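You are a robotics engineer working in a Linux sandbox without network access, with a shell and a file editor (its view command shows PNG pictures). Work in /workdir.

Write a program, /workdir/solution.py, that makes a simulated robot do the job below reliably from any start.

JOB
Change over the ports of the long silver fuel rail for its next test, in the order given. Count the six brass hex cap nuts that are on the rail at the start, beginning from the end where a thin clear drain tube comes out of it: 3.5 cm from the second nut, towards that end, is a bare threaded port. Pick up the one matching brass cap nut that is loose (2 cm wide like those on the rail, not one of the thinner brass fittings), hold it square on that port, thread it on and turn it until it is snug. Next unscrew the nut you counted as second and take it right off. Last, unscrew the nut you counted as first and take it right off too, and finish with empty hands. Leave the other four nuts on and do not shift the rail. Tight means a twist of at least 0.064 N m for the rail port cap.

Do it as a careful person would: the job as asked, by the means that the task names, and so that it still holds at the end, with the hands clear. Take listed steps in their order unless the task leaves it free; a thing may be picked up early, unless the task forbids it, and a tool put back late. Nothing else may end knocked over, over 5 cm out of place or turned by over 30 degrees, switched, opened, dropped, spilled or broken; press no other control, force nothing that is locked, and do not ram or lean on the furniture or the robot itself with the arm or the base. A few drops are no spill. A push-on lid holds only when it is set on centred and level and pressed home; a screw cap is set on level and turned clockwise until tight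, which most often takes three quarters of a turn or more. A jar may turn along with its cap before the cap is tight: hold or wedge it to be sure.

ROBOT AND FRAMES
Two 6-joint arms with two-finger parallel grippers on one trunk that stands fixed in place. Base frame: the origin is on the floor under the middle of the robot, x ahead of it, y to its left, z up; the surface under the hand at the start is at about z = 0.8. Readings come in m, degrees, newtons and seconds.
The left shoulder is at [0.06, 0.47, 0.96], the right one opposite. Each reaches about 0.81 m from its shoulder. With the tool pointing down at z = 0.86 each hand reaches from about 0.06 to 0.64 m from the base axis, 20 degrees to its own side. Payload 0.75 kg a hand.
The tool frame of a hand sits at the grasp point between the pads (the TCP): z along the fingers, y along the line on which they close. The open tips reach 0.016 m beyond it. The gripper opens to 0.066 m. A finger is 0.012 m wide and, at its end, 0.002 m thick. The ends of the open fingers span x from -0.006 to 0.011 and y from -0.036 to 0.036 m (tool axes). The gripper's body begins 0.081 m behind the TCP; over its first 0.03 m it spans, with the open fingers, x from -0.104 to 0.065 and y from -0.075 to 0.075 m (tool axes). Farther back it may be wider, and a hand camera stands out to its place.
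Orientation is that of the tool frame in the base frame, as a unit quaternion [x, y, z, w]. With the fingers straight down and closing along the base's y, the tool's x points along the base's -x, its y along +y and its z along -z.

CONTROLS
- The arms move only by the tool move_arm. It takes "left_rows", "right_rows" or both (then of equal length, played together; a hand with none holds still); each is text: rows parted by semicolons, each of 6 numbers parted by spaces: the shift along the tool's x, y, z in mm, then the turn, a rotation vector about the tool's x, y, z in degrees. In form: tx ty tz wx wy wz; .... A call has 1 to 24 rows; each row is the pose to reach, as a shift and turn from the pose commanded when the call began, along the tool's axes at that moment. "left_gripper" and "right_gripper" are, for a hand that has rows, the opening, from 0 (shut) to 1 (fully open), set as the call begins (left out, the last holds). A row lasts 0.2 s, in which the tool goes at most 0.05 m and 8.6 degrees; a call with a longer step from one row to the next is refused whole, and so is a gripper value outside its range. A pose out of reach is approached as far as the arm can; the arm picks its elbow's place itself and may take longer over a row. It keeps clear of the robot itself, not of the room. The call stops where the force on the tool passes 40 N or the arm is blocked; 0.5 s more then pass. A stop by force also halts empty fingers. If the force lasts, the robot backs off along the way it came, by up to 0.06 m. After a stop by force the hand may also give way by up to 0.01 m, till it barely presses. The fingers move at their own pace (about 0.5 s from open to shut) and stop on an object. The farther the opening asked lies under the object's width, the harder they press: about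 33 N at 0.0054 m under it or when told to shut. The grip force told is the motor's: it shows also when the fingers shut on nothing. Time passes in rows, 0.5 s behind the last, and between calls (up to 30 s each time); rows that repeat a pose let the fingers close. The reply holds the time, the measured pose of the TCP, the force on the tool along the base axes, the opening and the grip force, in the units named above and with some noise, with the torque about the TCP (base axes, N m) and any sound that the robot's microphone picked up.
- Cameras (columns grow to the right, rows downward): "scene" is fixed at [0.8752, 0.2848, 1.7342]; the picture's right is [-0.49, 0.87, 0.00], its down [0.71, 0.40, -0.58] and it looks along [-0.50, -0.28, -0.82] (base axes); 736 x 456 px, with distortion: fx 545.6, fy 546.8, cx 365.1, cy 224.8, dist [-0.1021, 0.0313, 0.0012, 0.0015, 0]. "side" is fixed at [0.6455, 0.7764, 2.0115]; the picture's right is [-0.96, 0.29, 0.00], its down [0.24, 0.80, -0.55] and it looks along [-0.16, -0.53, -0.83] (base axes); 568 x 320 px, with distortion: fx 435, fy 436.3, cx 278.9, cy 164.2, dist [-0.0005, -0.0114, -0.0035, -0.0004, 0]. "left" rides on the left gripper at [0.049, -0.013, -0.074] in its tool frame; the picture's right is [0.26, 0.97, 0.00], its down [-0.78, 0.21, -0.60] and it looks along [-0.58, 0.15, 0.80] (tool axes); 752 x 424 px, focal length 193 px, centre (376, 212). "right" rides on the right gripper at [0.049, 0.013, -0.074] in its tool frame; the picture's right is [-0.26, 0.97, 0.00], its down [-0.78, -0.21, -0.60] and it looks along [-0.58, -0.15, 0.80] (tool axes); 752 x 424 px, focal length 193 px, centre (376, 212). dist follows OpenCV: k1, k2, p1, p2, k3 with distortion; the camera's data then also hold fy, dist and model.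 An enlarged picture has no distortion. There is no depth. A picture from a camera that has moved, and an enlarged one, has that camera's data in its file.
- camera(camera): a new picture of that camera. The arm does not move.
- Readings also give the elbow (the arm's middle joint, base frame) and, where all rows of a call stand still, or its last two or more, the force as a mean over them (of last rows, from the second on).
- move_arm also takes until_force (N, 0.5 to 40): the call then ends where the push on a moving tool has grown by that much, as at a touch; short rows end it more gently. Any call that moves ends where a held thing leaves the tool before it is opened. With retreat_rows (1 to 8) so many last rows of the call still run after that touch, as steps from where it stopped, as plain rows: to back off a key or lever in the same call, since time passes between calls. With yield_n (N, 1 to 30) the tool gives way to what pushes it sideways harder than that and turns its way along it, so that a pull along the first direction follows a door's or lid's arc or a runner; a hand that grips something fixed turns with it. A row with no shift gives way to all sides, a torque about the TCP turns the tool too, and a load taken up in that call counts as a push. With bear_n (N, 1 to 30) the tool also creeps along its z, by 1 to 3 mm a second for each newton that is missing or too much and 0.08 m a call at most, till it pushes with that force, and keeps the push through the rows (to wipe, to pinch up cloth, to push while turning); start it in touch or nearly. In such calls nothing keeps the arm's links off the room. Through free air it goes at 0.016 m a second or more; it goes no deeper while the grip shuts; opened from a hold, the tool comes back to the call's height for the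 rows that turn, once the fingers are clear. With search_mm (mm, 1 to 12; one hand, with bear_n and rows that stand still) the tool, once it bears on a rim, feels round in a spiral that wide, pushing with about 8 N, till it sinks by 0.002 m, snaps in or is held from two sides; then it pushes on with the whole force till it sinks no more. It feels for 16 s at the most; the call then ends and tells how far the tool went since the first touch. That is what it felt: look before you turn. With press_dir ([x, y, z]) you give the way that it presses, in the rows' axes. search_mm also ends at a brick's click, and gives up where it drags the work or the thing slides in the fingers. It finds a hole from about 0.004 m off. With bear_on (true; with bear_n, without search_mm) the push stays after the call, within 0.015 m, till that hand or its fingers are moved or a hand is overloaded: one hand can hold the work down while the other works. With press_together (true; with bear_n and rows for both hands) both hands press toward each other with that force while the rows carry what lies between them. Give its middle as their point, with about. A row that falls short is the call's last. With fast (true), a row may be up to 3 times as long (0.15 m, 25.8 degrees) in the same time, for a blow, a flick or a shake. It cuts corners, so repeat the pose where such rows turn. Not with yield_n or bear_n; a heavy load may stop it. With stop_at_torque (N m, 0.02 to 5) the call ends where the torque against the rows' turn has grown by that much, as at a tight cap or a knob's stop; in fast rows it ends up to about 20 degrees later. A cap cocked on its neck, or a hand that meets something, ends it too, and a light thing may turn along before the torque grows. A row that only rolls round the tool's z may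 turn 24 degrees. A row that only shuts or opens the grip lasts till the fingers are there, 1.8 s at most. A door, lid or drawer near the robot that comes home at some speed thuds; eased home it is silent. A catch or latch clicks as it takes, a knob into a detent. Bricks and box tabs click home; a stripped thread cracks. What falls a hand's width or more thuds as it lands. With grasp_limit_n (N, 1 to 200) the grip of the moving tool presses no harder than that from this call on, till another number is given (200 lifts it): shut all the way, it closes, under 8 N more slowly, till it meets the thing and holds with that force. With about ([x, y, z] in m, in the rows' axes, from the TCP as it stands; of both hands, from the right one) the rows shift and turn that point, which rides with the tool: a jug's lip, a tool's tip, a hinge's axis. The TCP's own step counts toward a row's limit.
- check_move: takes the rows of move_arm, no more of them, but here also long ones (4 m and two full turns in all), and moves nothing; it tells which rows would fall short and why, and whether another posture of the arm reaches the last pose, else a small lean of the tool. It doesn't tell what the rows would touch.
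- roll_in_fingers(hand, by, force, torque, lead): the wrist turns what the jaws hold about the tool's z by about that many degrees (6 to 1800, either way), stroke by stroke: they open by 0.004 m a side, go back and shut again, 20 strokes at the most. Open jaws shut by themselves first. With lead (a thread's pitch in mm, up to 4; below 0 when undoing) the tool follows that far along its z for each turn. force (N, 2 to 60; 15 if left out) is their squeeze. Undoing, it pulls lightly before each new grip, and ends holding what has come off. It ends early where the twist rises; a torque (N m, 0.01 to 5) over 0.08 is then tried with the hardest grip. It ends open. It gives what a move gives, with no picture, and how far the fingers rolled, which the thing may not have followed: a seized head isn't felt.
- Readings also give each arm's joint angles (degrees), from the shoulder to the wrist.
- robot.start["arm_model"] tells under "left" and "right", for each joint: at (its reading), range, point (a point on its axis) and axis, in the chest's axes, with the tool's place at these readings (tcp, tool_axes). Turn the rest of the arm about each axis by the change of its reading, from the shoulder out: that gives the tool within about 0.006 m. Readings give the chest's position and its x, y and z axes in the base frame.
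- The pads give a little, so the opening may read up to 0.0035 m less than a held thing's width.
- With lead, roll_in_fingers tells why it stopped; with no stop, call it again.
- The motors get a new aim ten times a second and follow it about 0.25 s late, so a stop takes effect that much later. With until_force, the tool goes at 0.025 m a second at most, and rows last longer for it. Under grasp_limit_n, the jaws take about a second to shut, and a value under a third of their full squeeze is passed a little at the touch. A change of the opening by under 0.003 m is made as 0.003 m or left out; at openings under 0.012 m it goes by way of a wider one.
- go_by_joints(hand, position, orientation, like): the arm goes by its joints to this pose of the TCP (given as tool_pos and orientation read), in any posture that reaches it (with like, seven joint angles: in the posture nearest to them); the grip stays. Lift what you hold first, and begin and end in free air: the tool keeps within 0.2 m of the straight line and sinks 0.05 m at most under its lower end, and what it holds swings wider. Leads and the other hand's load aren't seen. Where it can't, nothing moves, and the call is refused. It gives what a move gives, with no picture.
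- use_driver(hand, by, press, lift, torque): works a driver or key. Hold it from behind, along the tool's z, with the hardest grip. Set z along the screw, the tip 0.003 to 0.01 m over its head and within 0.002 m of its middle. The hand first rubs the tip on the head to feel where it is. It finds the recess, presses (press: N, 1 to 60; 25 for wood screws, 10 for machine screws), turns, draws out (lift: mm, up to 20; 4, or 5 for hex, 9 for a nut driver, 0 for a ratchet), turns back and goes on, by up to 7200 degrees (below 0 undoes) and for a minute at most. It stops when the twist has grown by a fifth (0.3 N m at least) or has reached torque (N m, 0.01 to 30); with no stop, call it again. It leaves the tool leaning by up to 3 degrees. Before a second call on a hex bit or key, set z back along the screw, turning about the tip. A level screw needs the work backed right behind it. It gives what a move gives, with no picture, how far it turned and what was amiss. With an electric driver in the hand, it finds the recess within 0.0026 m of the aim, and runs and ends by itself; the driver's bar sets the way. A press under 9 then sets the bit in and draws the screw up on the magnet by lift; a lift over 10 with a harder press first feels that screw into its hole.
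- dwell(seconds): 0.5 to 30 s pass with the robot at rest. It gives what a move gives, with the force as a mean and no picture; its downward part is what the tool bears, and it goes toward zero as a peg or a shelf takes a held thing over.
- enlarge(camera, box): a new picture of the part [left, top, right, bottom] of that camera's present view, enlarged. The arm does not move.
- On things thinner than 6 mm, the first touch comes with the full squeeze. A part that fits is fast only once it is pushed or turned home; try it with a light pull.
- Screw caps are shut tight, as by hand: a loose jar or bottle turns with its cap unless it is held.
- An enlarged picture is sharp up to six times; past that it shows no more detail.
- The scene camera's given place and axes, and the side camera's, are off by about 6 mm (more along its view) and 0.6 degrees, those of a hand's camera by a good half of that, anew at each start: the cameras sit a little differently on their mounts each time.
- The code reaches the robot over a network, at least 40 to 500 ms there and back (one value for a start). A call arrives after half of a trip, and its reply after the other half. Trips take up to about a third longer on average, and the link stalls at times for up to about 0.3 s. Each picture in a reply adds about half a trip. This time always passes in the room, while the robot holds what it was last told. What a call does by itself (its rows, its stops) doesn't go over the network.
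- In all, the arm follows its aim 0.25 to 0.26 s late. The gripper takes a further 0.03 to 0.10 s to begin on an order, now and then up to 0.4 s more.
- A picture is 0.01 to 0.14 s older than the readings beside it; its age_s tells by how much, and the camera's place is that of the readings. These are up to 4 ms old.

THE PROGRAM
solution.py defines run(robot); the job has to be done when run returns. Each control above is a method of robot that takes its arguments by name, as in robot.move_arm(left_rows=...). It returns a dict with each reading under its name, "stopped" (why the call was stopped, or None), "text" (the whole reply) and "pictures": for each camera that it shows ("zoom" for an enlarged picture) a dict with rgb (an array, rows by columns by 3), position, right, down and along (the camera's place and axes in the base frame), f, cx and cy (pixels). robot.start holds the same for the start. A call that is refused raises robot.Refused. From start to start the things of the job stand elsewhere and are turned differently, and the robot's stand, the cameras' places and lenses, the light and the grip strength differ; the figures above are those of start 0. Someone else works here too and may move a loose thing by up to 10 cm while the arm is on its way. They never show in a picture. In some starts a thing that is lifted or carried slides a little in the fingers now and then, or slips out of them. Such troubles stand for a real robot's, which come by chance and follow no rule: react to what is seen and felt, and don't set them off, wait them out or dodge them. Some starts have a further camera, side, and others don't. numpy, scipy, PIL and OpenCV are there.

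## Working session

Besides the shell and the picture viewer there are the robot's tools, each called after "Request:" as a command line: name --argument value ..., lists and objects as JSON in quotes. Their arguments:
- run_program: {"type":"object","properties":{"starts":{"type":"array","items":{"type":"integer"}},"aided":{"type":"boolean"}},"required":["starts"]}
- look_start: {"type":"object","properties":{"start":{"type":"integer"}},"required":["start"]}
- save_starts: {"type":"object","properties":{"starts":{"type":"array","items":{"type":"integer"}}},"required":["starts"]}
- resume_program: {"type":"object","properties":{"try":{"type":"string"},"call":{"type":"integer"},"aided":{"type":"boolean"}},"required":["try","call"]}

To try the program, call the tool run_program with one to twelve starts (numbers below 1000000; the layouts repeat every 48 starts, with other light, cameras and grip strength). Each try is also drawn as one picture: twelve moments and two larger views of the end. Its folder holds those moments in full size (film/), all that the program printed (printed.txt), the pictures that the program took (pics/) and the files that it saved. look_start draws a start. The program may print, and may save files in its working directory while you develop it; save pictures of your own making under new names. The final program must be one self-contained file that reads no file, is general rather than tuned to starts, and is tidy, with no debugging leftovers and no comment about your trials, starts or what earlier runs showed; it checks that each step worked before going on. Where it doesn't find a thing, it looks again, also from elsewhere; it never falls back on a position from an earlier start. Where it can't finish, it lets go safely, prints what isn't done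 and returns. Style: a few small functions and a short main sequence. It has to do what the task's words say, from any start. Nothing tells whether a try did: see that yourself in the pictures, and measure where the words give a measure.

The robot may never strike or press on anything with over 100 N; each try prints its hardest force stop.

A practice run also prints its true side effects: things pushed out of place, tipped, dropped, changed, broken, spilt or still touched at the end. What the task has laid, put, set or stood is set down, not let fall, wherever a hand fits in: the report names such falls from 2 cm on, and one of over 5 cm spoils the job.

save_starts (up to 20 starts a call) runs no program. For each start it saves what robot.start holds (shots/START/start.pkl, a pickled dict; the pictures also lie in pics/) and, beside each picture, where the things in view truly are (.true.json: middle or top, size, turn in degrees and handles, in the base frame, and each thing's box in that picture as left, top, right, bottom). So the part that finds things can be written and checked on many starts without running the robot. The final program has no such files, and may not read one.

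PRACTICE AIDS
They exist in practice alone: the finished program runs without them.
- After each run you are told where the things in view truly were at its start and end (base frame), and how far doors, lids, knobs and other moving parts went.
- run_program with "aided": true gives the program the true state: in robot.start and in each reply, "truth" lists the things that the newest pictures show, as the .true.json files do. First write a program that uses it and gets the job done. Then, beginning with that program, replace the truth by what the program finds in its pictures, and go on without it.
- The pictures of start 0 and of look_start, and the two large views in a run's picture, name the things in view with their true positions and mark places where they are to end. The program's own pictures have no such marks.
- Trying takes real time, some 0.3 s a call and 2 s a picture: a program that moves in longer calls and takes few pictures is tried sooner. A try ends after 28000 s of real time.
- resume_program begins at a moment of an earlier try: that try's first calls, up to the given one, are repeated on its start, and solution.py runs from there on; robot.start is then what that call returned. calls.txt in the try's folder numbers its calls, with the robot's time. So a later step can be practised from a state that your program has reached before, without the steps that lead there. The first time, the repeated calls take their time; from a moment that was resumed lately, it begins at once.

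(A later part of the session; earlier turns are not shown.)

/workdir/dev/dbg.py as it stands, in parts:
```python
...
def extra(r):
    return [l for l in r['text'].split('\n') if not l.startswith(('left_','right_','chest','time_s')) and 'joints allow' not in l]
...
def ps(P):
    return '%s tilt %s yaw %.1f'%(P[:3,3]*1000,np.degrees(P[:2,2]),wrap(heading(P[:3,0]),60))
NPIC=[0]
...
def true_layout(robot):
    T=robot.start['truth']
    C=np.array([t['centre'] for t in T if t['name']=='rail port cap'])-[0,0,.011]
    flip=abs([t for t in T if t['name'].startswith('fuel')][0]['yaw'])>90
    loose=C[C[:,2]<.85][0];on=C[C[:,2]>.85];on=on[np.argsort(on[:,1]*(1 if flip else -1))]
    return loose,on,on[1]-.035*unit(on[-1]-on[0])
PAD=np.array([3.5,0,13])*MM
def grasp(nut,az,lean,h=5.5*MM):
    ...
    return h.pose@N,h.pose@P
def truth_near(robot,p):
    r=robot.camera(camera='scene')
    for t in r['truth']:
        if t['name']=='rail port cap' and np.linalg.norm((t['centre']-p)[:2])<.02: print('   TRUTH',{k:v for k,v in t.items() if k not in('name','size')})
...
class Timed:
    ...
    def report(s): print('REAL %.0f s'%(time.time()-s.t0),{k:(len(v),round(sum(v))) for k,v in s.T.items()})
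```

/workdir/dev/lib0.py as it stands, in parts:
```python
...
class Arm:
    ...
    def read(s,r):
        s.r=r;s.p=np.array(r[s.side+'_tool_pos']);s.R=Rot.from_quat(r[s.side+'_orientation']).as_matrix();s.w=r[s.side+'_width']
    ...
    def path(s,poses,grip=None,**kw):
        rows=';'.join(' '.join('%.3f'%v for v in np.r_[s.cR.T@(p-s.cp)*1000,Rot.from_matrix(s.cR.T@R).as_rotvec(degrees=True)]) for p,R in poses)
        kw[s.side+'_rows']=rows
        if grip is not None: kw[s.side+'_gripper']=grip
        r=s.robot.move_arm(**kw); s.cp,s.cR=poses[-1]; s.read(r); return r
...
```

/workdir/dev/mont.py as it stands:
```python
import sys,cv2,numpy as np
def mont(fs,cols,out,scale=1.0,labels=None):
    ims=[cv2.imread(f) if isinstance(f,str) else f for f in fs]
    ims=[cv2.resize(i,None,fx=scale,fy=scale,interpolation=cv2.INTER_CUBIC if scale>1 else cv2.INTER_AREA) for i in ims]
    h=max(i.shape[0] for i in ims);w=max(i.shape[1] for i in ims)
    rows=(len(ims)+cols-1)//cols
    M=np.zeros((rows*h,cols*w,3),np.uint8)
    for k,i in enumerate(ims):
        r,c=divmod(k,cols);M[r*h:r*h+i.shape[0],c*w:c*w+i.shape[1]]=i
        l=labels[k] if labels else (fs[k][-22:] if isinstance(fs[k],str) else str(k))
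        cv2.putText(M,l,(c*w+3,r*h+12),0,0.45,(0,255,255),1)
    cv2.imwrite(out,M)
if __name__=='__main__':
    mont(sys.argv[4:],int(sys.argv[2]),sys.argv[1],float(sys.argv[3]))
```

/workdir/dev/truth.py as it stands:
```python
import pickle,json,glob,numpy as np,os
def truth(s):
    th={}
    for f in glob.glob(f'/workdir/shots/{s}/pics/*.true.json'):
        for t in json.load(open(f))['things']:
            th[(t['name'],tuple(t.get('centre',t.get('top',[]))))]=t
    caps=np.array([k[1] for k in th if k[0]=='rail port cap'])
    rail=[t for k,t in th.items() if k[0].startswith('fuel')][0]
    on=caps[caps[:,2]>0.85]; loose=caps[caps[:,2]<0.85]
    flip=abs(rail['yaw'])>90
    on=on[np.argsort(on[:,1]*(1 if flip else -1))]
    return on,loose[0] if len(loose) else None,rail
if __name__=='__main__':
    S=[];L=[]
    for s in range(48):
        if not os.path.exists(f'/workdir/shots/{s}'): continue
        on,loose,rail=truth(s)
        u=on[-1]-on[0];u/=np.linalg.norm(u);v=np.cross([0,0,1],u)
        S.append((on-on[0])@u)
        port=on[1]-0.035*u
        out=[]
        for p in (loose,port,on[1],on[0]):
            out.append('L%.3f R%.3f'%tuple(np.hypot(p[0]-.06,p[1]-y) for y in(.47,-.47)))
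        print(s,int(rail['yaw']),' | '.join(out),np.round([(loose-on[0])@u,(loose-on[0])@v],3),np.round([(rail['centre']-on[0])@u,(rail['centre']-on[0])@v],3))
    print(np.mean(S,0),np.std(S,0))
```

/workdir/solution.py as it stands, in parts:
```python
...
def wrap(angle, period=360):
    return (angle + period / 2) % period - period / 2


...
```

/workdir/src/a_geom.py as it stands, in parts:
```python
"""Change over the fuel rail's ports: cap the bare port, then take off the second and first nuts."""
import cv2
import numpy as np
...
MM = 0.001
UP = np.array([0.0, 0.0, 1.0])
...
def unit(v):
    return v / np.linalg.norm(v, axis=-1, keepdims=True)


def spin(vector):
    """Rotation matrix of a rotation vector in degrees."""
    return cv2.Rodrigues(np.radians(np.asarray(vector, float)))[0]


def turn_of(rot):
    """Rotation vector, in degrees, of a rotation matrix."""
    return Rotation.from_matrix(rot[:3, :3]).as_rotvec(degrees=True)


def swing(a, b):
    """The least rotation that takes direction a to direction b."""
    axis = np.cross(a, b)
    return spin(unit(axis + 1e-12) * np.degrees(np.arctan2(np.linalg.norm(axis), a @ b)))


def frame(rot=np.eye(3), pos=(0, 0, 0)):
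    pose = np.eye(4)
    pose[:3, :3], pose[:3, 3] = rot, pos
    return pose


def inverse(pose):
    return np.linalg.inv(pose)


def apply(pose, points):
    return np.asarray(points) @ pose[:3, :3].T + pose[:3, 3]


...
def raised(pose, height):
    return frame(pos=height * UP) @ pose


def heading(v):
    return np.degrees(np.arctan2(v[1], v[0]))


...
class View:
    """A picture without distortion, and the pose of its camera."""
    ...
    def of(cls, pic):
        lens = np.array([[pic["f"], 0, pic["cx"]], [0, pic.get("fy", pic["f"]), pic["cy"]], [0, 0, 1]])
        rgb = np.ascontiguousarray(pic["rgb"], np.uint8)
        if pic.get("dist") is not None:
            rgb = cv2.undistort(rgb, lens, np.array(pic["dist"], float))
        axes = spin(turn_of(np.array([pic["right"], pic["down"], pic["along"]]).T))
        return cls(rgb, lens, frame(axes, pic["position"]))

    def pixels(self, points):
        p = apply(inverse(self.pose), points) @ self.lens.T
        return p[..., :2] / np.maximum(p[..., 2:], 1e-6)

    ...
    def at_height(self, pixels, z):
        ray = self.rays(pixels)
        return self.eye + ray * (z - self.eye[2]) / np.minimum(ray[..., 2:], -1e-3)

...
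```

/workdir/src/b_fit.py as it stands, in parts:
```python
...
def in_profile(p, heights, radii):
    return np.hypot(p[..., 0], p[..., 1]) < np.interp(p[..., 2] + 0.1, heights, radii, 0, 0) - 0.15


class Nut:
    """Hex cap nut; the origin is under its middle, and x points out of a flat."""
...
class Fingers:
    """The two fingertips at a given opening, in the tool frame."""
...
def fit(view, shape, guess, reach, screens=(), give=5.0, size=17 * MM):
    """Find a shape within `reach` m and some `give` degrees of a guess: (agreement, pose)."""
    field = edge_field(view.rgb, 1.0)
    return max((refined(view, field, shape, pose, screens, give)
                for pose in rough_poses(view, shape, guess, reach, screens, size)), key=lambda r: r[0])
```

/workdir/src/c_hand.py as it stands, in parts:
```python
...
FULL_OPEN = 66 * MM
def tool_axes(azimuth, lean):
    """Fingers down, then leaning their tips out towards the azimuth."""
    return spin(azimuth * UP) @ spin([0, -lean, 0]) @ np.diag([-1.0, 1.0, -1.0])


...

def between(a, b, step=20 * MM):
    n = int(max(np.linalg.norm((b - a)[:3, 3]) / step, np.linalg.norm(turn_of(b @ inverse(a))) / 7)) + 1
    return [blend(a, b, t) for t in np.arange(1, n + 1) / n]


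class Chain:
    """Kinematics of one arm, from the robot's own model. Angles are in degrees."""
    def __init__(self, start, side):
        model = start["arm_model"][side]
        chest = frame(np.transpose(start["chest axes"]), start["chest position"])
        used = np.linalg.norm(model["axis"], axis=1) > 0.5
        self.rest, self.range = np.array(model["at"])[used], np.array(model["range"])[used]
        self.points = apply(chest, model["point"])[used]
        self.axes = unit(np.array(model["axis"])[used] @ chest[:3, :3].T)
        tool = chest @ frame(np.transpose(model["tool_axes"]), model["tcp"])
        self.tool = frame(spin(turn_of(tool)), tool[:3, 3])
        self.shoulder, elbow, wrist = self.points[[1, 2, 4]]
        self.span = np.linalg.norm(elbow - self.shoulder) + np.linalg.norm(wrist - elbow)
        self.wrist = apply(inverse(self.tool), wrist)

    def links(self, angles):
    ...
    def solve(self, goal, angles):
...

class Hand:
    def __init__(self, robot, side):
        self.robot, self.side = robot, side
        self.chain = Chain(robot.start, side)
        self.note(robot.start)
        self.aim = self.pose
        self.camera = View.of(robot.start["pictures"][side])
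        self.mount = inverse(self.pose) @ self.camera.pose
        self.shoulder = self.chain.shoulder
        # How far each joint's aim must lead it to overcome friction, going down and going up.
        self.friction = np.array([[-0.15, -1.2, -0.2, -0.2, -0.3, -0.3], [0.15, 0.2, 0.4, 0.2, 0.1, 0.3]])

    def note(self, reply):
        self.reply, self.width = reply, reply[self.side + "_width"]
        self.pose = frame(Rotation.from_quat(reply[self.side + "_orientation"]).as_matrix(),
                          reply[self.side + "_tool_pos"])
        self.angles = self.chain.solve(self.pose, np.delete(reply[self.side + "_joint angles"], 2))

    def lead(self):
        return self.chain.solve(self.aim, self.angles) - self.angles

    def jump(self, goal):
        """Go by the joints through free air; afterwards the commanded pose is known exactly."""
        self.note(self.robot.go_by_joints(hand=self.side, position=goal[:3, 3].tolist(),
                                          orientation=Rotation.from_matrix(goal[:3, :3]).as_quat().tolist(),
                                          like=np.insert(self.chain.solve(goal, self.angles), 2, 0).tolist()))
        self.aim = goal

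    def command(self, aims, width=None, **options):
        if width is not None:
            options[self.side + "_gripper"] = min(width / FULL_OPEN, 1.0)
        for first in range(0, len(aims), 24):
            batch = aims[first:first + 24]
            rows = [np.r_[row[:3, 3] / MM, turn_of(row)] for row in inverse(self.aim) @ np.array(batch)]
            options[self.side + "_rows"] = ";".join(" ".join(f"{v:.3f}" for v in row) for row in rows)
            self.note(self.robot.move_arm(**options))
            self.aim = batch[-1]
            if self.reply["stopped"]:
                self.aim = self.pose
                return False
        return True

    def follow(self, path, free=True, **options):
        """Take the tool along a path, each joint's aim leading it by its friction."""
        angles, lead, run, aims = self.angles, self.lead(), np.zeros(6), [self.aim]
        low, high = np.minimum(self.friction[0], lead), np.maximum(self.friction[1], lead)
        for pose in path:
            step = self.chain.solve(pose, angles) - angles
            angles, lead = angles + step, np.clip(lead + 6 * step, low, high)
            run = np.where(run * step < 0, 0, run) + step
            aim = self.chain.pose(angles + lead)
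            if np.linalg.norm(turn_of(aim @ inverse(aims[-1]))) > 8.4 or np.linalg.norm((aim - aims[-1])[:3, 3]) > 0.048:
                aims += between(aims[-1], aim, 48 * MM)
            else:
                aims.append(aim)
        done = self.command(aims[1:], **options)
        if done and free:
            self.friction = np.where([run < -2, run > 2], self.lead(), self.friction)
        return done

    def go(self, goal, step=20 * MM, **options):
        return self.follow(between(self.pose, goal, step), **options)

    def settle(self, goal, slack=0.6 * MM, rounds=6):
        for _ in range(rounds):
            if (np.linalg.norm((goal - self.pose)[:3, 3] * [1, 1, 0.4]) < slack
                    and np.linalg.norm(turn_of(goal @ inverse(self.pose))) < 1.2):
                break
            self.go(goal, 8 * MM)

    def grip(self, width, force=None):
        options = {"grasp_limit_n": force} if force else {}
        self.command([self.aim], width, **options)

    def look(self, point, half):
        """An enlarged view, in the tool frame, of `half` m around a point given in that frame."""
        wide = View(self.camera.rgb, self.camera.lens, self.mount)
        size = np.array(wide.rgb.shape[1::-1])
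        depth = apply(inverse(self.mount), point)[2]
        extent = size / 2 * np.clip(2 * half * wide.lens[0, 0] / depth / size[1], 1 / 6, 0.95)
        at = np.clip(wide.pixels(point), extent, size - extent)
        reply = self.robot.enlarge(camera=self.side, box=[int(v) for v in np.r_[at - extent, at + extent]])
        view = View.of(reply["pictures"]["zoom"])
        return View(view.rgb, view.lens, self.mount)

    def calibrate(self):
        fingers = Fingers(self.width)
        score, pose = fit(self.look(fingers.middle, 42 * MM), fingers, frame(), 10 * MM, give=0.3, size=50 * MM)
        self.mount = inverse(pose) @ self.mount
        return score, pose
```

View /workdir/dev/m.png

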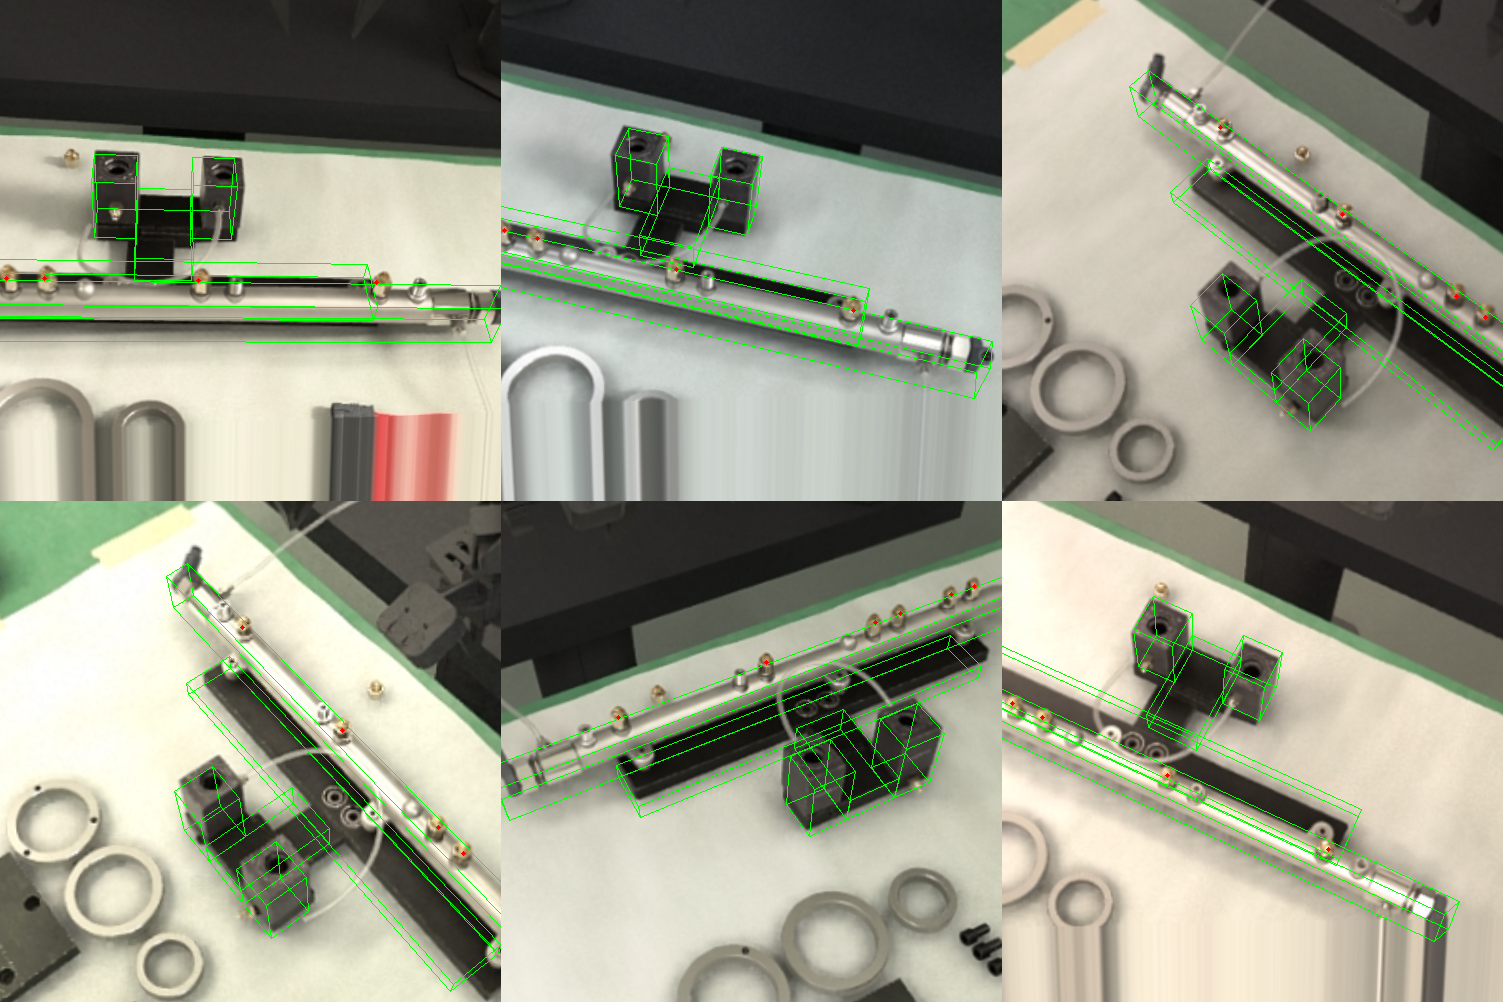

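```bash
cd /workdir && python3 - <<'EOF'
import json,glob
for f in glob.glob('shots/17/pics/*scene.true.json')+glob.glob('shots/17/pics/*side.true.json'):
    for t in json.load(open(f))['things']:
        if 'tube' in t['name'] or 'fuel' in t['name'] or 'brass' in t['name'] or 'fitting' in t['name'] or 'port cap' in t['name']: print({k:v for k,v in t.items() if k!='box'})
    print()
EOF
python3 - <<'EOF'
src=open('/workdir/src/c_hand.py').read()
head=src[:src.index('class Hand:')]
head=head.replace('''        self.shoulder, elbow, wrist = self.points[[1, 2, 4]]
        self.span = np.linalg.norm(elbow - self.shoulder) + np.linalg.norm(wrist - elbow)
        self.wrist = apply(inverse(self.tool), wrist)
''','''        self.shoulder, elbow, wrist = self.points[[1, 2, 4]]
        self.span = np.linalg.norm(elbow - self.shoulder) + np.linalg.norm(wrist - elbow)
        self.wrist = apply(inverse(self.tool), wrist)
''').rstrip()+'''

    def reaches(self, pose):
        out = apply(pose, self.wrist) - self.shoulder
        return (np.hypot(*out[:2]) > 0.2 and np.linalg.norm(out) < self.span - 12 * MM
                and np.all(np.abs(self.solve(pose, self.rest) - self.range.T) > 6))

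    def friction(self, pose):
        """How far each joint's aim must lead the joint to move it: one way, and the other way."""
        wrist, tip = np.linalg.norm((apply(pose, [self.wrist, [0, 0, 0]]) - self.shoulder)[:, :2], axis=1)
        return ([-0.16, -0.2 - 3.7 * wrist - tip, -0.9, -0.15, -0.1, -0.15], [0.16, -0.4, -0.3, 0.15, 0.15, 0.15])


'''
open('/workdir/src/c_hand.py','w').write(head+'''class Hand:
    """One arm with its gripper and camera. What it sees is told in the frame of its own readings."""

    def __init__(self, robot, side):
        self.robot, self.side = robot, side
        self.chain = Chain(robot.start, side)
        self.home = frame(tool_axes(0, 0), self.chain.shoulder + [0.29, 0, 0.09])
        self.note(robot.start)
        self.rest()
        self.aim = self.pose
        self.camera = View.of(robot.start["pictures"][side])
        self.mount = inverse(self.pose) @ self.camera.pose

    def note(self, reply):
        self.reply, self.width = reply, reply[self.side + "_width"]
        self.pose = frame(Rotation.from_quat(reply[self.side + "_orientation"]).as_matrix(),
                          reply[self.side + "_tool_pos"])

    def rest(self):
        self.angles = self.chain.solve(self.pose, np.delete(self.reply[self.side + "_joint angles"], 2))

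    def go_home(self):
        like = np.insert(self.chain.solve(self.home, self.chain.rest), 2, 0)
        self.note(self.robot.go_by_joints(hand=self.side, position=self.home[:3, 3].tolist(), like=like.tolist(),
                                          orientation=Rotation.from_matrix(self.home[:3, :3]).as_quat().tolist()))
        self.rest()
        self.aim = self.home
        self.lead = np.clip(self.chain.solve(self.aim, self.angles) - self.angles, *self.chain.friction(self.pose))

    def command(self, aims, width=None, **options):
        if width is not None:
            options[self.side + "_gripper"] = min(width / FULL_OPEN, 1.0)
        for first in range(0, len(aims), 24):
            batch = aims[first:first + 24]
            rows = [np.r_[row[:3, 3] / MM, turn_of(row)] for row in inverse(self.aim) @ np.array(batch)]
            options[self.side + "_rows"] = ";".join(" ".join(f"{v:.3f}" for v in row) for row in rows)
            self.note(self.robot.move_arm(**options))
            self.aim = batch[-1]
            if self.reply["stopped"]:
                self.rest()
                self.aim = self.chain.pose(self.angles + self.lead)
                return False
        return True

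    def follow(self, path, **options):
        """Take the tool along a path from where it is, each joint's aim leading it by its friction."""
        meant, aims = self.chain.pose(self.angles), [self.aim]
        for pose in path:
            pose = frame((meant @ inverse(self.pose) @ pose)[:3, :3], (meant - self.pose + pose)[:3, 3])
            step = self.chain.solve(pose, self.angles) - self.angles
            self.angles = self.angles + step
            self.lead = np.clip(self.lead + 15 * step, *self.chain.friction(pose))
            aims += between(aims[-1], self.chain.pose(self.angles + self.lead), 49 * MM, 8.5)
        return self.command(aims[1:], **options)

    def go(self, goal, step=20 * MM, **options):
        return self.follow(between(self.pose, goal, step), **options)

    def grip(self, width, force=200):
        self.command([self.aim], width, grasp_limit_n=force)

    def look(self, point, half):
        """An enlarged view of `half` m around a point."""
        wide = View(self.camera.rgb, self.camera.lens, self.pose @ self.mount)
        view = enlarged(self.robot, self.side, wide, point, half)
        return View(view.rgb, view.lens, wide.pose)

    def see(self, guess, reach):
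        """The pose of the nut within reach of a guess, or None."""
        view = self.look(apply(guess, Nut.middle), reach + 18 * MM)
        score, nut = fit(view, Nut, guess, reach, [(Fingers(self.width), self.pose)])
        return nut if score > 0.45 else None

    def calibrate(self):
        """Find where the camera sits from the look of the open fingers."""
        self.grip(FULL_OPEN)
        fingers = Fingers(self.width)
        view = self.look(apply(self.pose, fingers.middle), 42 * MM)
        score, pose = fit(view, fingers, self.pose, 10 * MM, give=0.3, size=50 * MM)
        self.mount = inverse(pose) @ view.pose
        return score


def enlarged(robot, camera, wide, point, half):
    size = np.array(wide.rgb.shape[1::-1])
    depth = apply(inverse(wide.pose), point)[2]
    extent = size / 2 * np.clip(2 * half * wide.lens[0, 0] / depth / size[1], 1 / 6, 0.95)
    at = np.clip(wide.pixels(point), extent, size - extent)
    reply = robot.enlarge(camera=camera, box=[int(v) for v in np.r_[at - extent, at + extent]])
    return View.of(reply["pictures"]["zoom"])


''')
s=open('/workdir/src/c_hand.py').read()
s=s.replace('''def between(a, b, step=20 * MM):
    n = int(max(np.linalg.norm((b - a)[:3, 3]) / step, np.linalg.norm(turn_of(b @ inverse(a))) / 7)) + 1''','''def between(a, b, step, turn=7):
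    n = int(max(np.linalg.norm((b - a)[:3, 3]) / step, np.linalg.norm(turn_of(b @ inverse(a))) / turn)) + 1''')
open('/workdir/src/c_hand.py','w').write(s)
EOF
cat > src/d_rail.py <<'EOF'
# ---------------------------------------------------------------- the rail, and how to get at it

TABLE = 0.8
NUTS = np.array([0, 181.7, 330.2, 366.3, 443.3, 479.5])   # mm along the rail, away from the drain end
PORT = NUTS[1] - 35
SEAT = 68                                                 # mm from the table up to a seated nut
OPEN = 27 * MM
ABOVE = 24 * MM


def brass_spots(view):
    """Pixels of small patches that are yellower than their surroundings, the clearest first."""
    light = np.log(view.rgb + np.float32(25))
    tint = np.clip(128 + 100 * (light - light[..., 2:]), 0, 255)
    red, green, _ = cv2.split(cv2.GaussianBlur(tint - cv2.medianBlur(tint.astype(np.uint8), 31), (0, 0), 1.6))
    brass = np.minimum(red, 2 * green) - 2 * np.maximum(green - red, 0)
    peaks = np.argwhere((brass == cv2.dilate(brass, np.ones((7, 7)))) & (brass > 10))
    return peaks[np.argsort(-brass[tuple(peaks.T)])[:40], ::-1]


def nut_row(view):
    """The rail's frame from the spacing of its nuts in a view, or None."""
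    spots = view.at_height(brass_spots(view), TABLE + (SEAT + 16) * MM)
    best, found = 4.4, None
    for a, b in permutations(spots, 2):
        for first, last in product(NUTS[:2], NUTS[2:]):
            if abs(np.linalg.norm(b - a) / MM / (last - first) - 1) < 0.05:
                row = a + (b - a) * (NUTS[:, None] - first) / (last - first)
                count = np.exp(-(np.linalg.norm(row[:, None] - spots, axis=2).min(1) / (8 * MM)) ** 2).sum()
                if count > best:
                    origin = row[1] - unit(b - a) * NUTS[1] * MM
                    best, found = count, frame(spin(heading(b - a) * UP), [*origin[:2], TABLE])
    return found


class Rail:
    """The rail on its holder. Its frame is on the table under the first nut, with x along the rail."""
    # Room that the hands keep out of (mm): x from, x to, y from, y to, height.
    ROOM = np.array([[-150, 575, -20, 20, 62], [-150, -50, -26, 44, 74], [-210, -45, 0, 330, 62],
                     [-20, 460, -78, 0, 45], [130, 325, -190, -20, 68], [124, 188, -192, -126, 96],
                     [237, 301, -192, -126, 96], [255, 285, -209, -180, 62]])

    def __init__(self, pose):
        self.pose = pose

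    def seat(self, along):
        return self.pose @ frame(pos=np.array([along, 0, SEAT]) * MM)

    def touches(self, points, spare=None):
        """Whether any of the points is in the rail's room, leaving out the nut at `spare`."""
        p = apply(inverse(self.pose), points)[:, None] / MM
        boxed = (p[..., :2] > self.ROOM[:, [0, 2]]).all(2) & (p < self.ROOM[:, [1, 3, 4]]).all(2)
        others = np.array([[along, 0, SEAT] for along in (-36, PORT, *NUTS) if along != spare])
        return boxed.any() or in_profile(p - others, [-10, 14, 20, 24], [11.5, 11.5, 8, 6]).any()


def gripper_hull():
    """Points on the half-open fingers and on the gripper's body, in the tool frame."""
    back, x, y, side = np.reshape(np.meshgrid(np.arange(0, 97, 4), np.linspace(0, 1, 4),
                                              np.linspace(0, 1, 4), [-1, 1]), (4, -1))
    fingers = np.c_[-1.2 - 0.36 * back + x * (9.9 + 0.55 * back),
                    side * (8.5 + 0.1 * back + y * (OPEN / MM / 2 - 6.8 + 0.35 * back)), 16 - back]
    body = list(product(np.linspace(-104, 65, 12), np.linspace(-75, 75, 11), [-81, -111]))
    return np.vstack([fingers, body]) * MM


def grasp(nut, azimuth, lean):
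    """The pose of a tool that holds a nut's hexagon between its fingertips."""
    upright = frame(swing(UP, nut[:3, 2]), nut[:3, 3])
    pad = np.array([2 + lean / 30, 0, 13]) * MM
    return upright @ frame(tool_axes(azimuth, lean), (6 + lean / 18) * MM * UP) @ frame(pos=-pad)


def free_arc(hand, rail, nut, lean, spare=None):
    """The longest run of azimuths from which a hand can hold a nut with that lean."""
    hull, runs = gripper_hull(), [[]]
    for azimuth in heading(nut[:3, 3] - hand.chain.shoulder) + np.arange(-65, 66, 5):
        pose = grasp(nut, azimuth, lean)
        if (hand.chain.reaches(raised(pose, ABOVE)) and hand.chain.reaches(pose)
                and not rail.touches(apply(pose, hull), spare)):
            runs[-1].append(azimuth)
        else:
            runs.append([])
    return max(runs, key=len)


EOF
sed -i 's/^import cv2$/from itertools import permutations, product\n\nimport cv2/' src/a_geom.py
cat > dev/t3.py <<'EOF'
import sys,pickle,time,glob;sys.path.insert(0,'dev')
for f in sorted(glob.glob('src/[a-d]_*.py')): exec(open(f).read())
from truth import truth
class R: pass
for s in map(int,sys.argv[1:]):
    r=R();r.start=pickle.load(open(f'shots/{s}/start.pkl','rb'));on,loose,_=truth(s)
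    rail=Rail(frame(spin(heading(on[-1]-on[0])*UP),np.r_[on[0][:2],.8]))
    H=[Hand(r,k) for k in('left','right')];t=time.time()
    for name,nut,sp in (('cap',frame(pos=loose-.011*UP),None),('port',rail.seat(PORT),PORT),('n2',rail.seat(NUTS[1]),NUTS[1]),('n1',rail.seat(0),0)):
        print(s,'%4s'%name,' | '.join(' '.join('%3d'%(5*len(free_arc(h,rail,nut,l,sp))-5) for l in (0,10,20,30,35,40,45,50,55,60)) for h in H))
print(time.time()-t,H[0].chain.span)
EOF
python3 dev/t3.py 0 5 6 8 10 16 17 19 28 30
```

```text
{'name': 'fuel rail assembly', 'centre': [0.513, -0.033, 0.844], 'size': [0.239, 0.708, 0.088], 'yaw': 0.0, 'tilt': 0, 'foot_top_z': [0.8, 0.888]}
{'name': 'rail port cap', 'centre': [0.35, -0.1, 0.811], 'size': [0.019, 0.019, 0.022], 'yaw': -90.0, 'tilt': 0, 'foot_top_z': [0.8, 0.822]}
{'name': 'holder drain tube', 'centre': [0.536, -0.066, 0.845], 'corners': [[0.579, -0.021, 0.863], [0.483, 0.019, 0.862], [0.449, -0.126, 0.803], [0.547, -0.12, 0.838]], 'top_z': 0.864}
{'name': 'rail port cap', 'centre': [0.597, -0.15, 0.879], 'size': [0.019, 0.018, 0.022], 'yaw': 0.0, 'tilt': 0, 'foot_top_z': [0.868, 0.89]}
{'name': 'rail port cap', 'centre': [0.597, -0.187, 0.879], 'size': [0.019, 0.018, 0.022], 'yaw': 0.0, 'tilt': 0, 'foot_top_z': [0.868, 0.89]}
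{'name': 'rail port cap', 'centre': [0.598, -0.264, 0.879], 'size': [0.018, 0.02, 0.022], 'yaw': 0.0, 'tilt': 0, 'foot_top_z': [0.868, 0.89]}
{'name': 'rail port cap', 'centre': [0.598, -0.3, 0.879], 'size': [0.019, 0.019, 0.022], 'yaw': 0.0, 'tilt': 0, 'foot_top_z': [0.868, 0.89]}
{'name': 'rail port cap', 'centre': [0.595, -0.002, 0.879], 'size': [0.018, 0.02, 0.022], 'yaw': 0.0, 'tilt': 0, 'foot_top_z': [0.868, 0.89]}
{'name': 'rail port cap', 'centre': [0.593, 0.18, 0.879], 'size': [0.02, 0.017, 0.022], 'yaw': 0.0, 'tilt': 0, 'foot_top_z': [0.868, 0.89]}

{'name': 'fuel rail assembly', 'centre': [0.513, -0.033, 0.844], 'size': [0.239, 0.708, 0.088], 'yaw': 0.0, 'tilt': 0, 'foot_top_z': [0.8, 0.888]}
{'name': 'rail port cap', 'centre': [0.35, -0.1, 0.811], 'size': [0.019, 0.019, 0.022], 'yaw': -90.0, 'tilt': 0, 'foot_top_z': [0.8, 0.822]}
{'name': 'holder drain tube', 'centre': [0.536, -0.066, 0.845], 'corners': [[0.579, -0.021, 0.863], [0.483, 0.019, 0.862], [0.449, -0.126, 0.803], [0.547, -0.12, 0.838]], 'top_z': 0.864}
{'name': 'rail port cap', 'centre': [0.597, -0.15, 0.879], 'size': [0.019, 0.018, 0.022], 'yaw': 0.0, 'tilt': 0, 'foot_top_z': [0.868, 0.89]}
{'name': 'rail port cap', 'centre': [0.597, -0.187, 0.879], 'size': [0.019, 0.018, 0.022], 'yaw': 0.0, 'tilt': 0, 'foot_top_z': [0.868, 0.89]}
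{'name': 'rail port cap', 'centre': [0.598, -0.264, 0.879], 'size': [0.018, 0.02, 0.022], 'yaw': 0.0, 'tilt': 0, 'foot_top_z': [0.868, 0.89]}
{'name': 'rail port cap', 'centre': [0.598, -0.3, 0.879], 'size': [0.019, 0.019, 0.022], 'yaw': 0.0, 'tilt': 0, 'foot_top_z': [0.868, 0.89]}
{'name': 'rail port cap', 'centre': [0.595, -0.002, 0.879], 'size': [0.018, 0.02, 0.022], 'yaw': 0.0, 'tilt': 0, 'foot_top_z': [0.868, 0.89]}
{'name': 'rail port cap', 'centre': [0.593, 0.18, 0.879], 'size': [0.02, 0.017, 0.022], 'yaw': 0.0, 'tilt': 0, 'foot_top_z': [0.868, 0.89]}

0  cap  -5  40  60  65  65  65  70  65  70  75 |  75  95 110 125 130 125 125 130  55  60
0 port  -5  -5  80 105 110 115 115  55  55  10 |  -5  -5  -5  -5  -5  -5  -5  -5  -5  -5
0   n2  -5  -5   0  30  30  35  35  30  30   0 |  -5  -5  -5  -5  -5  -5  -5  -5  -5   0
0   n1 130 130  65  60  60  60  60  60  60  60 |  -5  -5  -5  -5  -5  -5  -5  -5  -5  -5
5  cap  80 125 120  70  70  70  70  70  70  35 | 130  50  10  -5  -5  -5  -5  -5  -5  -5
5 port 130 130  60  45  45  45  45  45  45  45 |  -5  -5  -5  -5  -5  -5  -5  -5  20  25
5   n2 130 130 120 115 115 115 115 115 115  75 |  -5  -5  -5  -5  -5  -5  -5  -5  -5  -5
5   n1  -5  -5  30  90 100 110 120 120 120  80 |  -5  -5  20  40  40  30  30  30  30  35
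6  cap  -5  30 100 100 100 100 100 100  60  60 | 130 130 130 100 100 100  60  55  55  50
6 port  -5  -5  -5  30  35  25  25  30  30  30 |  -5  -5  50 100 110 120 120 130 130  80
6   n2  -5  -5  80 110 120 125 125 125 125  55 |  -5  -5  -5  25  30  20  20  20  20  20
6   n1  -5  -5  -5  -5  -5  -5  -5  -5  -5  20 | 130 130  60  50  45  45  45  45  45  45
8  cap  -5  -5  -5  45  50  55  60  60  60  60 | 130 130 130 130 130 130  65  65  60  60
8 port  -5  -5  10  90 100 110 110  55  55  15 |  -5  -5  -5  -5  -5  -5  -5   5  10  -5
8   n2  -5  -5  -5  15  20  15  15  20  25   0 |  -5  -5  -5  -5  40  70  80  50  45  10
8   n1 130 130  55  50  50  50  50  50  50  50 |  -5  -5  -5  -5  -5  -5  -5  -5  -5  -5
10  cap  -5  -5  -5  45  50  55  55  55  55  45 |  40 110 105 110 110 110  55  50  45  40
10 port  -5  -5  -5  -5  50  70  80  45  45  15 |  -5  -5  -5  15  20  20  25  30  30   0
10   n2  -5  -5  -5  -5  -5  -5  -5  -5   0   0 |  -5  -5  30  90 100 110 115  60  55  15
10   n1  -5 130  60  50  45  45  45  45  45  45 |  -5  -5  -5  -5  -5  -5  -5  -5  -5  20
16  cap  -5  -5  -5  -5  -5  -5  -5  -5  -5  -5 |  60 120 110 120 120  45  40  35  30  25
16 port  -5  -5  -5  -5  -5  -5  -5  -5  -5  -5 |  -5  60  50  45  45  45  45  30  30   0
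16   n2  -5  -5  -5  -5  -5  -5  -5  -5  -5  -5 |  -5 130 115 115 115 115 115  60  55  15
16   n1  -5  -5  -5  15  20  20  25  25  30  30 |  -5  -5  -5  -5  20  50  70  80  90  60
17  cap  -5  -5  40  65  70  70  70  70  55  55 |  45  65  85  95 100 105 110  55  55  50
17 port  -5  -5  -5  -5  40  60  80  40  35  10 |  -5  -5  -5  -5  -5  -5  -5  -5   0  -5
17   n2  -5  -5  -5  -5  -5  -5   0   5  10  -5 |  -5  -5  -5  -5  -5  30  50  35  40   5
17   n1  -5  40  55  55  55  55  55  55  55  55 |  -5  -5  -5  -5  -5  -5  -5  -5  -5  -5
19  cap  -5  -5  45  65  70  70  75  70  75  80 |  70 125 125 125 125 125 125  60  55  55
19 port  -5  -5  -5  -5  30  60  70  30  30  10 |  -5  -5  -5  -5  -5  -5  -5  -5  -5  -5
19   n2  -5  -5  -5  -5  -5  -5   5  10  15  -5 |  -5  -5  -5  -5  -5  -5  20  30  35   0
19   n1  -5  -5  45  55  55  60  60  60  60  60 |  -5  -5  -5  -5  -5  -5  -5  -5  -5  -5
28  cap  -5  -5  25  45  50  55  55  55  55  55 |   0  25  40  50  55  60  65  55  55  50
28 port  -5  -5  -5  -5  20  50  70  35  40  15 |  -5  -5  -5  -5  -5  -5   5  10  15  -5
28   n2  -5  -5  -5  -5  -5  -5  -5  -5   5  -5 |  -5  -5  -5  20  60  70  90  45  50  10
28   n1  -5  10  45  55  50  50  50  50  50  50 |  -5  -5  -5  -5  -5  -5  -5  -5  -5  -5
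30  cap 130 130 130 105 105 105 105 105  55  55 |  -5  30 100 100 100 100 100 100 100  60
30 port  -5  -5  -5  35  35  25  25  25  30  25 |  -5  -5  50 100 110 120 120 125 125  75
30   n2  -5  -5  80 110 120 130 130 130 130  70 |  -5  -5  -5  20  25  15  20  25  25  25
30   n1  -5  -5  -5  -5  -5  -5  -5  -5  -5  10 | 130 130  55  50  50  50  50  50  50  50
7.68040657043457 0.6058376010576905
```

```bash
cd /workdir && python3 - <<'EOF'
s=open('dev/dbg.py').read()
a=s.index('PAD=np.array');b=s.index('def truth_near')
s=s[:a]+'''def true_rail(robot):
    loose,on,port=true_layout(robot)
    return Rail(frame(spin(heading(on[-1]-on[0])*UP),np.r_[on[0][:2],.8])),loose
'''+s[b:]
open('dev/dbg.py','w').write(s)
s=open('src/d_rail.py').read()
s=s.replace("(6 + lean / 18) * MM * UP","(7 + 6.2 * np.sin(np.radians(lean))) * MM * UP").replace("OPEN = 27 * MM","OPEN = 25 * MM")
open('src/d_rail.py','w').write(s)
EOF
cat > dev/e8.py <<'EOF'
def run(robot):
    robot=Timed(robot);rail,loose=true_rail(robot)
    H=[Hand(robot,s) for s in('left','right')]
    for h in H: h.go_home();print(h.calibrate())
    sc=View.of(robot.start['pictures']['scene']);h=H[1];L=[]
    if rail.pose[0,3]>.52:
        p=np.array([.45,-.25,1.1]);d=unit(p-sc.eye)
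        for k in (0,1):
            z=unit(np.cross(d,UP));z*=np.sign(z[1])
            if k: z=unit(np.cross(d,z));z*=-np.sign(z[2]);R=np.c_[d,np.cross(z,d),z]
            else: y=d if np.cross(d,z)[2]<0 else -d;R=np.c_[np.cross(y,z),y,z]
            h.go(frame(R,p));v=enlarged(robot,'scene',sc,apply(h.pose,[0,0,-.08]),.14);im=v.rgb[...,::-1].copy()
            for a in range(-100,101,20):
                for b in range(-200,21,20):
                    c=v.pixels(apply(h.pose,np.array([0,a,b] if k else [a,0,b])*MM));cv2.circle(im,tuple(c.round().astype(int).tolist()),1,(0,0,255) if a==0 or b==0 else (0,255,0),-1)
            cv2.imwrite('g%d.png'%k,im)
        h.go_home()
        jobs=((H[0],NUTS[1],45,30),(H[1],NUTS[1],40,40),(H[0],0,25,60))
    else: jobs=((H[0],NUTS[1],0,60),(H[1],0,0,60),(H[1],NUTS[1],25,60))
    for h,u,lean,half in jobs:
        nut=rail.seat(u);az=heading(nut[:3,3]-h.chain.shoulder)
        h.go(raised(grasp(nut,az,lean),.06),width=OPEN)
        nut=h.see(nut,.015)
        h.go(raised(grasp(nut,az,lean),ABOVE));nut=h.see(nut,.006)
        print(h.side,u,lean,'az',az,ps(inverse(rail.seat(u))@nut));n0=nut;cur=0
        for a in np.array([.5,1,.5,0,-.5,-1,-.5,0,.5,1])*half:
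            path=[raised(grasp(n0,az+t,lean),ABOVE) for t in np.linspace(cur,a,6)[1:]];cur=a
            h.follow(path);nut=h.see(nut,.008);R=spin(-az*UP)
            print('%4d'%a,'track',R@(h.pose-path[-1])[:3,3]*1000,'drift',R@(nut-n0)[:3,3]*1000,np.degrees(R@(nut-n0)[:3,2])[:2],'yaw %.1f'%wrap(heading(nut[:3,0])-heading(n0[:3,0]),60),extra(h.reply) or '')
        h.go(raised(h.pose,.05));h.go_home()
    robot.report()
EOF
cat src/[a-d]_*.py dev/dbg.py dev/e8.py > solution.py
```

```text
(no output)
```

Request:
run_program --starts '[28,15]' --aided true

```text
start 28: the program crashed; ended at 38 s after 22 calls; force stops 0; side effects: none; picture: runs/010_start28/film.png
truly, at the start (base frame, m): fuel rail assembly middle [0.498, -0.061, 0.844], turned 0.0 degrees; rail port cap middle [0.35, -0.1, 0.811], turned -90.0 degrees; holder drain tube middle [0.521, -0.094, 0.845]; rail port cap middle [0.579, 0.151, 0.879], turned 0.0 degrees; rail port cap middle [0.581, -0.179, 0.879], turned 0.0 degrees; rail port cap middle [0.581, -0.215, 0.879], turned 0.0 degrees; rail port cap middle [0.58, -0.03, 0.879], turned 0.0 degrees; rail port cap middle [0.582, -0.292, 0.879], turned 0.0 degrees; rail port cap middle [0.582, -0.328, 0.879], turned 0.0 degrees
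truly, at the end (base frame, m): fuel rail assembly middle [0.498, -0.061, 0.844], turned 0.0 degrees; rail port cap middle [0.58, -0.03, 0.879], turned 0.0 degrees; holder drain tube middle [0.521, -0.094, 0.845]; rail port cap middle [0.579, 0.151, 0.879], turned 0.0 degrees; rail port cap middle [0.581, -0.179, 0.879], turned 0.0 degrees; small centring ring middle [0.734, 0.021, 0.807], turned -90.0 degrees; rail port cap middle [0.35, -0.1, 0.811], turned -90.0 degrees; rail port cap middle [0.581, -0.215, 0.879], turned 0.0 degrees; large centring ring middle [0.733, -0.082, 0.807], turned -90.0 degrees; short cap screw middle [0.789, 0.046, 0.808], turned -90.0 degrees; two-clip lead housing middle [0.701, 0.216, 0.808], turned -179.0 degrees; short cap screw middle [0.807, 0.047, 0.808], turned -90.0 degrees; A15 lead housing middle [0.738, 0.222, 0.808], turned -180.0 degrees; short cap screw middle [0.827, 0.05, 0.808], turned -90.0 degrees; drilled centring ring middle [0.739, -0.195, 0.807], turned -90.0 degrees; rail port cap middle [0.582, -0.328, 0.879], turned 0.0 degrees
truly, parts that move: clip jaw lever turns from 0 (shut) to 26 (open) degrees: -0 at the start, -0 to -0 on the way, -0 at the end; clip jaw lever turns from 0 (shut) to 26 (open) degrees: -0 at the start, -0 to -0 on the way, -0 at the end; socket latch button slides from 0 (shut) to 4 (open) mm: -0 at the start, -0 to -0 on the way, -0 at the end; test key slides from 0 (shut) to 2 (open) mm: -0 at the start, -0 to -0 on the way, -0 at the end
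start keys ['stopped', 'text', 'time_s', 'chest position', 'chest axes', 'truth', 'pictures', 'arm_model'] ['scene', 'right', 'left', 'side']
0.9939559004019529
0.9921581341096625
left 181.7 45 az -43.89772687529616 [11.  -6.1  2.9] tilt [-0.  -2.9] yaw 25.6
  15 track [-1.7  0.5  2. ] drift [ 0.8 -3.6  2.7] [-0.6  0.3] yaw -1.5 
  30 track [-0.4 -1.   0.5] drift [ 2.1 -1.4  1.3] [-0.4 -0.1] yaw -0.4 
Traceback (most recent call last):
  File "solution.py", line 616, in run
    print('%4d'%a,'track',R@(h.pose-path[-1])[:3,3]*1000,'drift',R@(nut-n0)[:3,3]*1000,np.degrees(R@(nut-n0)[:3,2])[:2],'yaw %.1f'%wrap(heading(nut[:3,0])-heading(n0[:3,0]),60),extra(h.reply) or '')
                                                                    ~~~^~~
TypeError: unsupported operand type(s) for -: 'NoneType' and 'float'

start 15: the program ran to its end; ended at 105 s after 85 calls; force stops 0; side effects: none; picture: runs/010_start15/film.png
truly, at the start (base frame, m): fuel rail assembly middle [0.45, 0.045, 0.844], turned -179.0 degrees; rail port cap middle [0.364, 0.161, 0.879], turned -179.0 degrees; rail port cap middle [0.363, 0.197, 0.879], turned -179.0 degrees; rail port cap middle [0.374, -0.169, 0.879], turned -179.0 degrees; rail port cap middle [0.369, 0.012, 0.879], turned -179.0 degrees; rail port cap middle [0.361, 0.274, 0.879], turned -179.0 degrees; holder drain tube middle [0.427, 0.077, 0.845]; rail port cap middle [0.359, 0.31, 0.879], turned -179.0 degrees; rail port cap middle [0.3, 0.0, 0.811], turned -90.0 degrees; rail drain tube middle [0.205, -0.282, 0.841]; small centring ring middle [0.684, 0.121, 0.807], turned -90.0 degrees; drilled centring ring middle [0.689, -0.095, 0.807], turned -90.0 degrees; two-clip lead housing middle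 [0.651, 0.316, 0.808], turned -179.0 degrees; large centring ring middle [0.683, 0.018, 0.807], turned -90.0 degrees
truly, at the end (base frame, m): fuel rail assembly middle [0.45, 0.045, 0.844], turned -179.0 degrees; rail port cap middle [0.359, 0.31, 0.879], turned -179.0 degrees; rail port cap middle [0.361, 0.274, 0.879], turned -179.0 degrees; socket latch button middle [0.6, -0.515, 0.883], slid to -0.0 (shut 0.0, open 0.004); rail drain tube middle [0.205, -0.282, 0.841]; rail port cap middle [0.363, 0.197, 0.879], turned -179.0 degrees; rail port cap middle [0.374, -0.169, 0.879], turned -179.0 degrees; rail port cap middle [0.364, 0.161, 0.879], turned -179.0 degrees; test key middle [0.608, -0.639, 0.863], slid to -0.0 (shut 0.0, open 0.002); crocodile clip middle [0.635, 0.527, 0.804], turned -90.0 degrees; clip jaw lever middle [0.635, 0.54, 0.804], turned to -0.0 degrees (shut 0.0, open 26.0); power key middle [0.608, -0.694, 0.863], slid to -0.0 (shut 0.0, open 0.002); two-clip lead middle [0.655, 0.427, 0.802]; two-clip lead middle [0.661, 0.425, 0.803]; clip jaw lever middle [0.67, 0.546, 0.804], turned to -0.0 degrees (shut 0.0, open 26.0); ohm key middle [0.657, -0.668, 0.863], slid to -0.0 (shut 0.0, open 0.002)
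truly, parts that move: clip jaw lever turns from 0 (shut) to 26 (open) degrees: -0 at the start, -0 to -0 on the way, -0 at the end; clip jaw lever turns from 0 (shut) to 26 (open) degrees: -0 at the start, -0 to -0 on the way, -0 at the end; socket latch button slides from 0 (shut) to 4 (open) mm: -0 at the start, -0 to -0 on the way, -0 at the end; test key slides from 0 (shut) to 2 (open) mm: -0 at the start, -0 to -0 on the way, -0 at the end; power key slides from 0 (shut) to 2 (open) mm: -0 at the start, -0 to -0 on the way, -0 at the end; clip jaw lever turns from 0 (shut) to 26 (open) degrees: -0 at the start, -0 to -0 on the way, -0 at the end; ohm key slides from 0 (shut) to 2 (open) mm: -0 at the start, -0 to -0 on the way, -0 at the end
0.9912905967331369
0.9786455601974431
left 181.7 0 az -56.0188156742957 [-1.9 -0.4  0.5] tilt [-0.1  1. ] yaw 26.7
  30 track [ 0.  -0.1 -0.9] drift [-0.4 -0.4 -0.4] [0.1 0. ] yaw -0.6 
  60 track [-0.1 -0.4 -1.3] drift [ 0.2 -0.6 -0.3] [ 0.3 -0. ] yaw -0.5 
  30 track [0.7 0.4 1.1] drift [-0.4 -0.3 -0.5] [ 0.2 -0. ] yaw -0.5 
   0 track [-0.3 -0.4 -0.9] drift [-0.4  0.3 -0.3] [ 0.1 -0.3] yaw 0.0 
 -30 track [-0.4 -0.5  0.4] drift [-0.1  0.2 -0.5] [ 0.1 -0.2] yaw -0.2 
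 -60 track [-0.5 -0.3 -0.1] drift [ 0.1  0.5 -0.6] [-0.1 -0.4] yaw -0.3 
 -30 track [0.8 1.9 2.6] drift [-0.3  0.2 -0.7] [ 0.2 -0.1] yaw -0.6 
   0 track [ 0.   0.4 -3. ] drift [-0.6 -0.1 -0.3] [ 0.1 -0.2] yaw -0.4 
  30 track [ 0.7 -0.6  0.1] drift [-0.5 -0.4 -0.7] [ 0.2 -0.1] yaw -0.6 
  60 track [-0.5 -0.9  0.3] drift [-0.2 -0.8 -0.5] [0.2 0.1] yaw -0.5 
right 0 0 az 43.79113104381184 [-9.9 -6.7  0.1] tilt [5.2 1.6] yaw 2.7
  30 track [ 0.8  0.3 -1.9] drift [ 0.5 -0.4 -0.1] [-0.  0.] yaw -0.1 
  60 track [ 0.2  1.2 -0.4] drift [ 0.5 -0.5 -0.1] [0.1 0. ] yaw 0.1 
  30 track [-0.6 -1.6  1.8] drift [ 0.1 -0.7 -0.1] [-0.  0.] yaw 0.3 
   0 track [ 0.9  0.7 -0.3] drift [ 0.3 -0.5  0. ] [ 0.  -0.1] yaw -0.1 
 -30 track [ 0.4 -0.3 -0.7] drift [ 0.4  0.1 -0.3] [-0.2  0.1] yaw -0.0 
 -60 track [ 0.1  0.9 -0.4] drift [ 0.4  0.4 -0.2] [-0.1  0. ] yaw 0.3 
 -30 track [-1.2 -0.2 -0.1] drift [ 0.3  0.  -0.2] [-0.2 -0. ] yaw -0.0 
   0 track [-0.1  0.2  0.9] drift [ 0.5 -0.3 -0.1] [-0.  -0.1] yaw -0.3 
  30 track [ 0.6 -0.1 -0.4] drift [ 0.4 -0.5 -0. ] [-0.1 -0. ] yaw 0.0 
  60 track [-0.5 -0.1 -0.6] drift [ 0.6 -0.5  0.1] [0.1 0. ] yaw 0.4 
right 181.7 25 az 57.425903731514346 [-5.7 -4.7 -4.5] tilt [4.8 2.7] yaw 28.2
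  30 track [-1.  -1.3 -1.5] drift [-2.7  0.6 -3.5] [ 0.4 -0.2] yaw 0.9 
  60 track [ 0.  -0.1 -0.1] drift [-4.1 -1.4 -4.8] [ 0.9 -0.1] yaw 1.0 
  30 track [ 0.3  0.4 -0.2] drift [-3.   0.9 -3.7] [ 0.5 -0.4] yaw 1.1 
   0 track [-0.1  0.4 -0.2] drift [ 0.2  0.1 -0.3] [ 0.  -0.1] yaw -0.0 
 -30 track [0.2 0.7 0.4] drift [ 3.6 -1.8  5.3] [-0.7  0.4] yaw -0.4 
 -60 track [ 0.2  0.4 -0.4] drift [ 5.1 -2.4  9.3] [-1.1  0.2] yaw -1.3 
 -30 track [ 1.  -1.9 -0.5] drift [ 3.3 -1.6  4.8] [-0.7  0.4] yaw -0.7 
   0 track [-1.1  0.6  0.8] drift [ 0.1 -0.8 -0.2] [-0.   0.1] yaw 0.1 
  30 track [-0.7 -0.8 -0.3] drift [-2.8  0.5 -3.6] [ 0.5 -0.2] yaw 0.7 
  60 track [ 0.7 -0.5 -1.2] drift [-3.9 -1.4 -4.9] [0.9 0.1] yaw 0.4 
REAL 168 s {'go_by_joints': (5, 14), 'move_arm': (42, 109), 'enlarge': (38, 31)}
```

```bash
cd /workdir && ls runs/010_start28/pics | tr '\n' ' '; python3 dev/mont.py dev/m.png 2 1 runs/010_start28/g0.png runs/010_start28/g1.png $(ls runs/010_start28/pics/*zoom.png | tail -4)
```

```text
000_left.json 000_left.png 000_right.json 000_right.png 000_scene.json 000_scene.png 000_side.json 000_side.png 003_zoom.json 003_zoom.png 007_zoom.json 007_zoom.png 010_zoom.json 010_zoom.png 012_zoom.json 012_zoom.png 018_zoom.json 018_zoom.png 020_zoom.json 020_zoom.png 023_zoom.json 023_zoom.png 025_zoom.json 025_zoom.png 028_zoom.json 028_zoom.png 
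```

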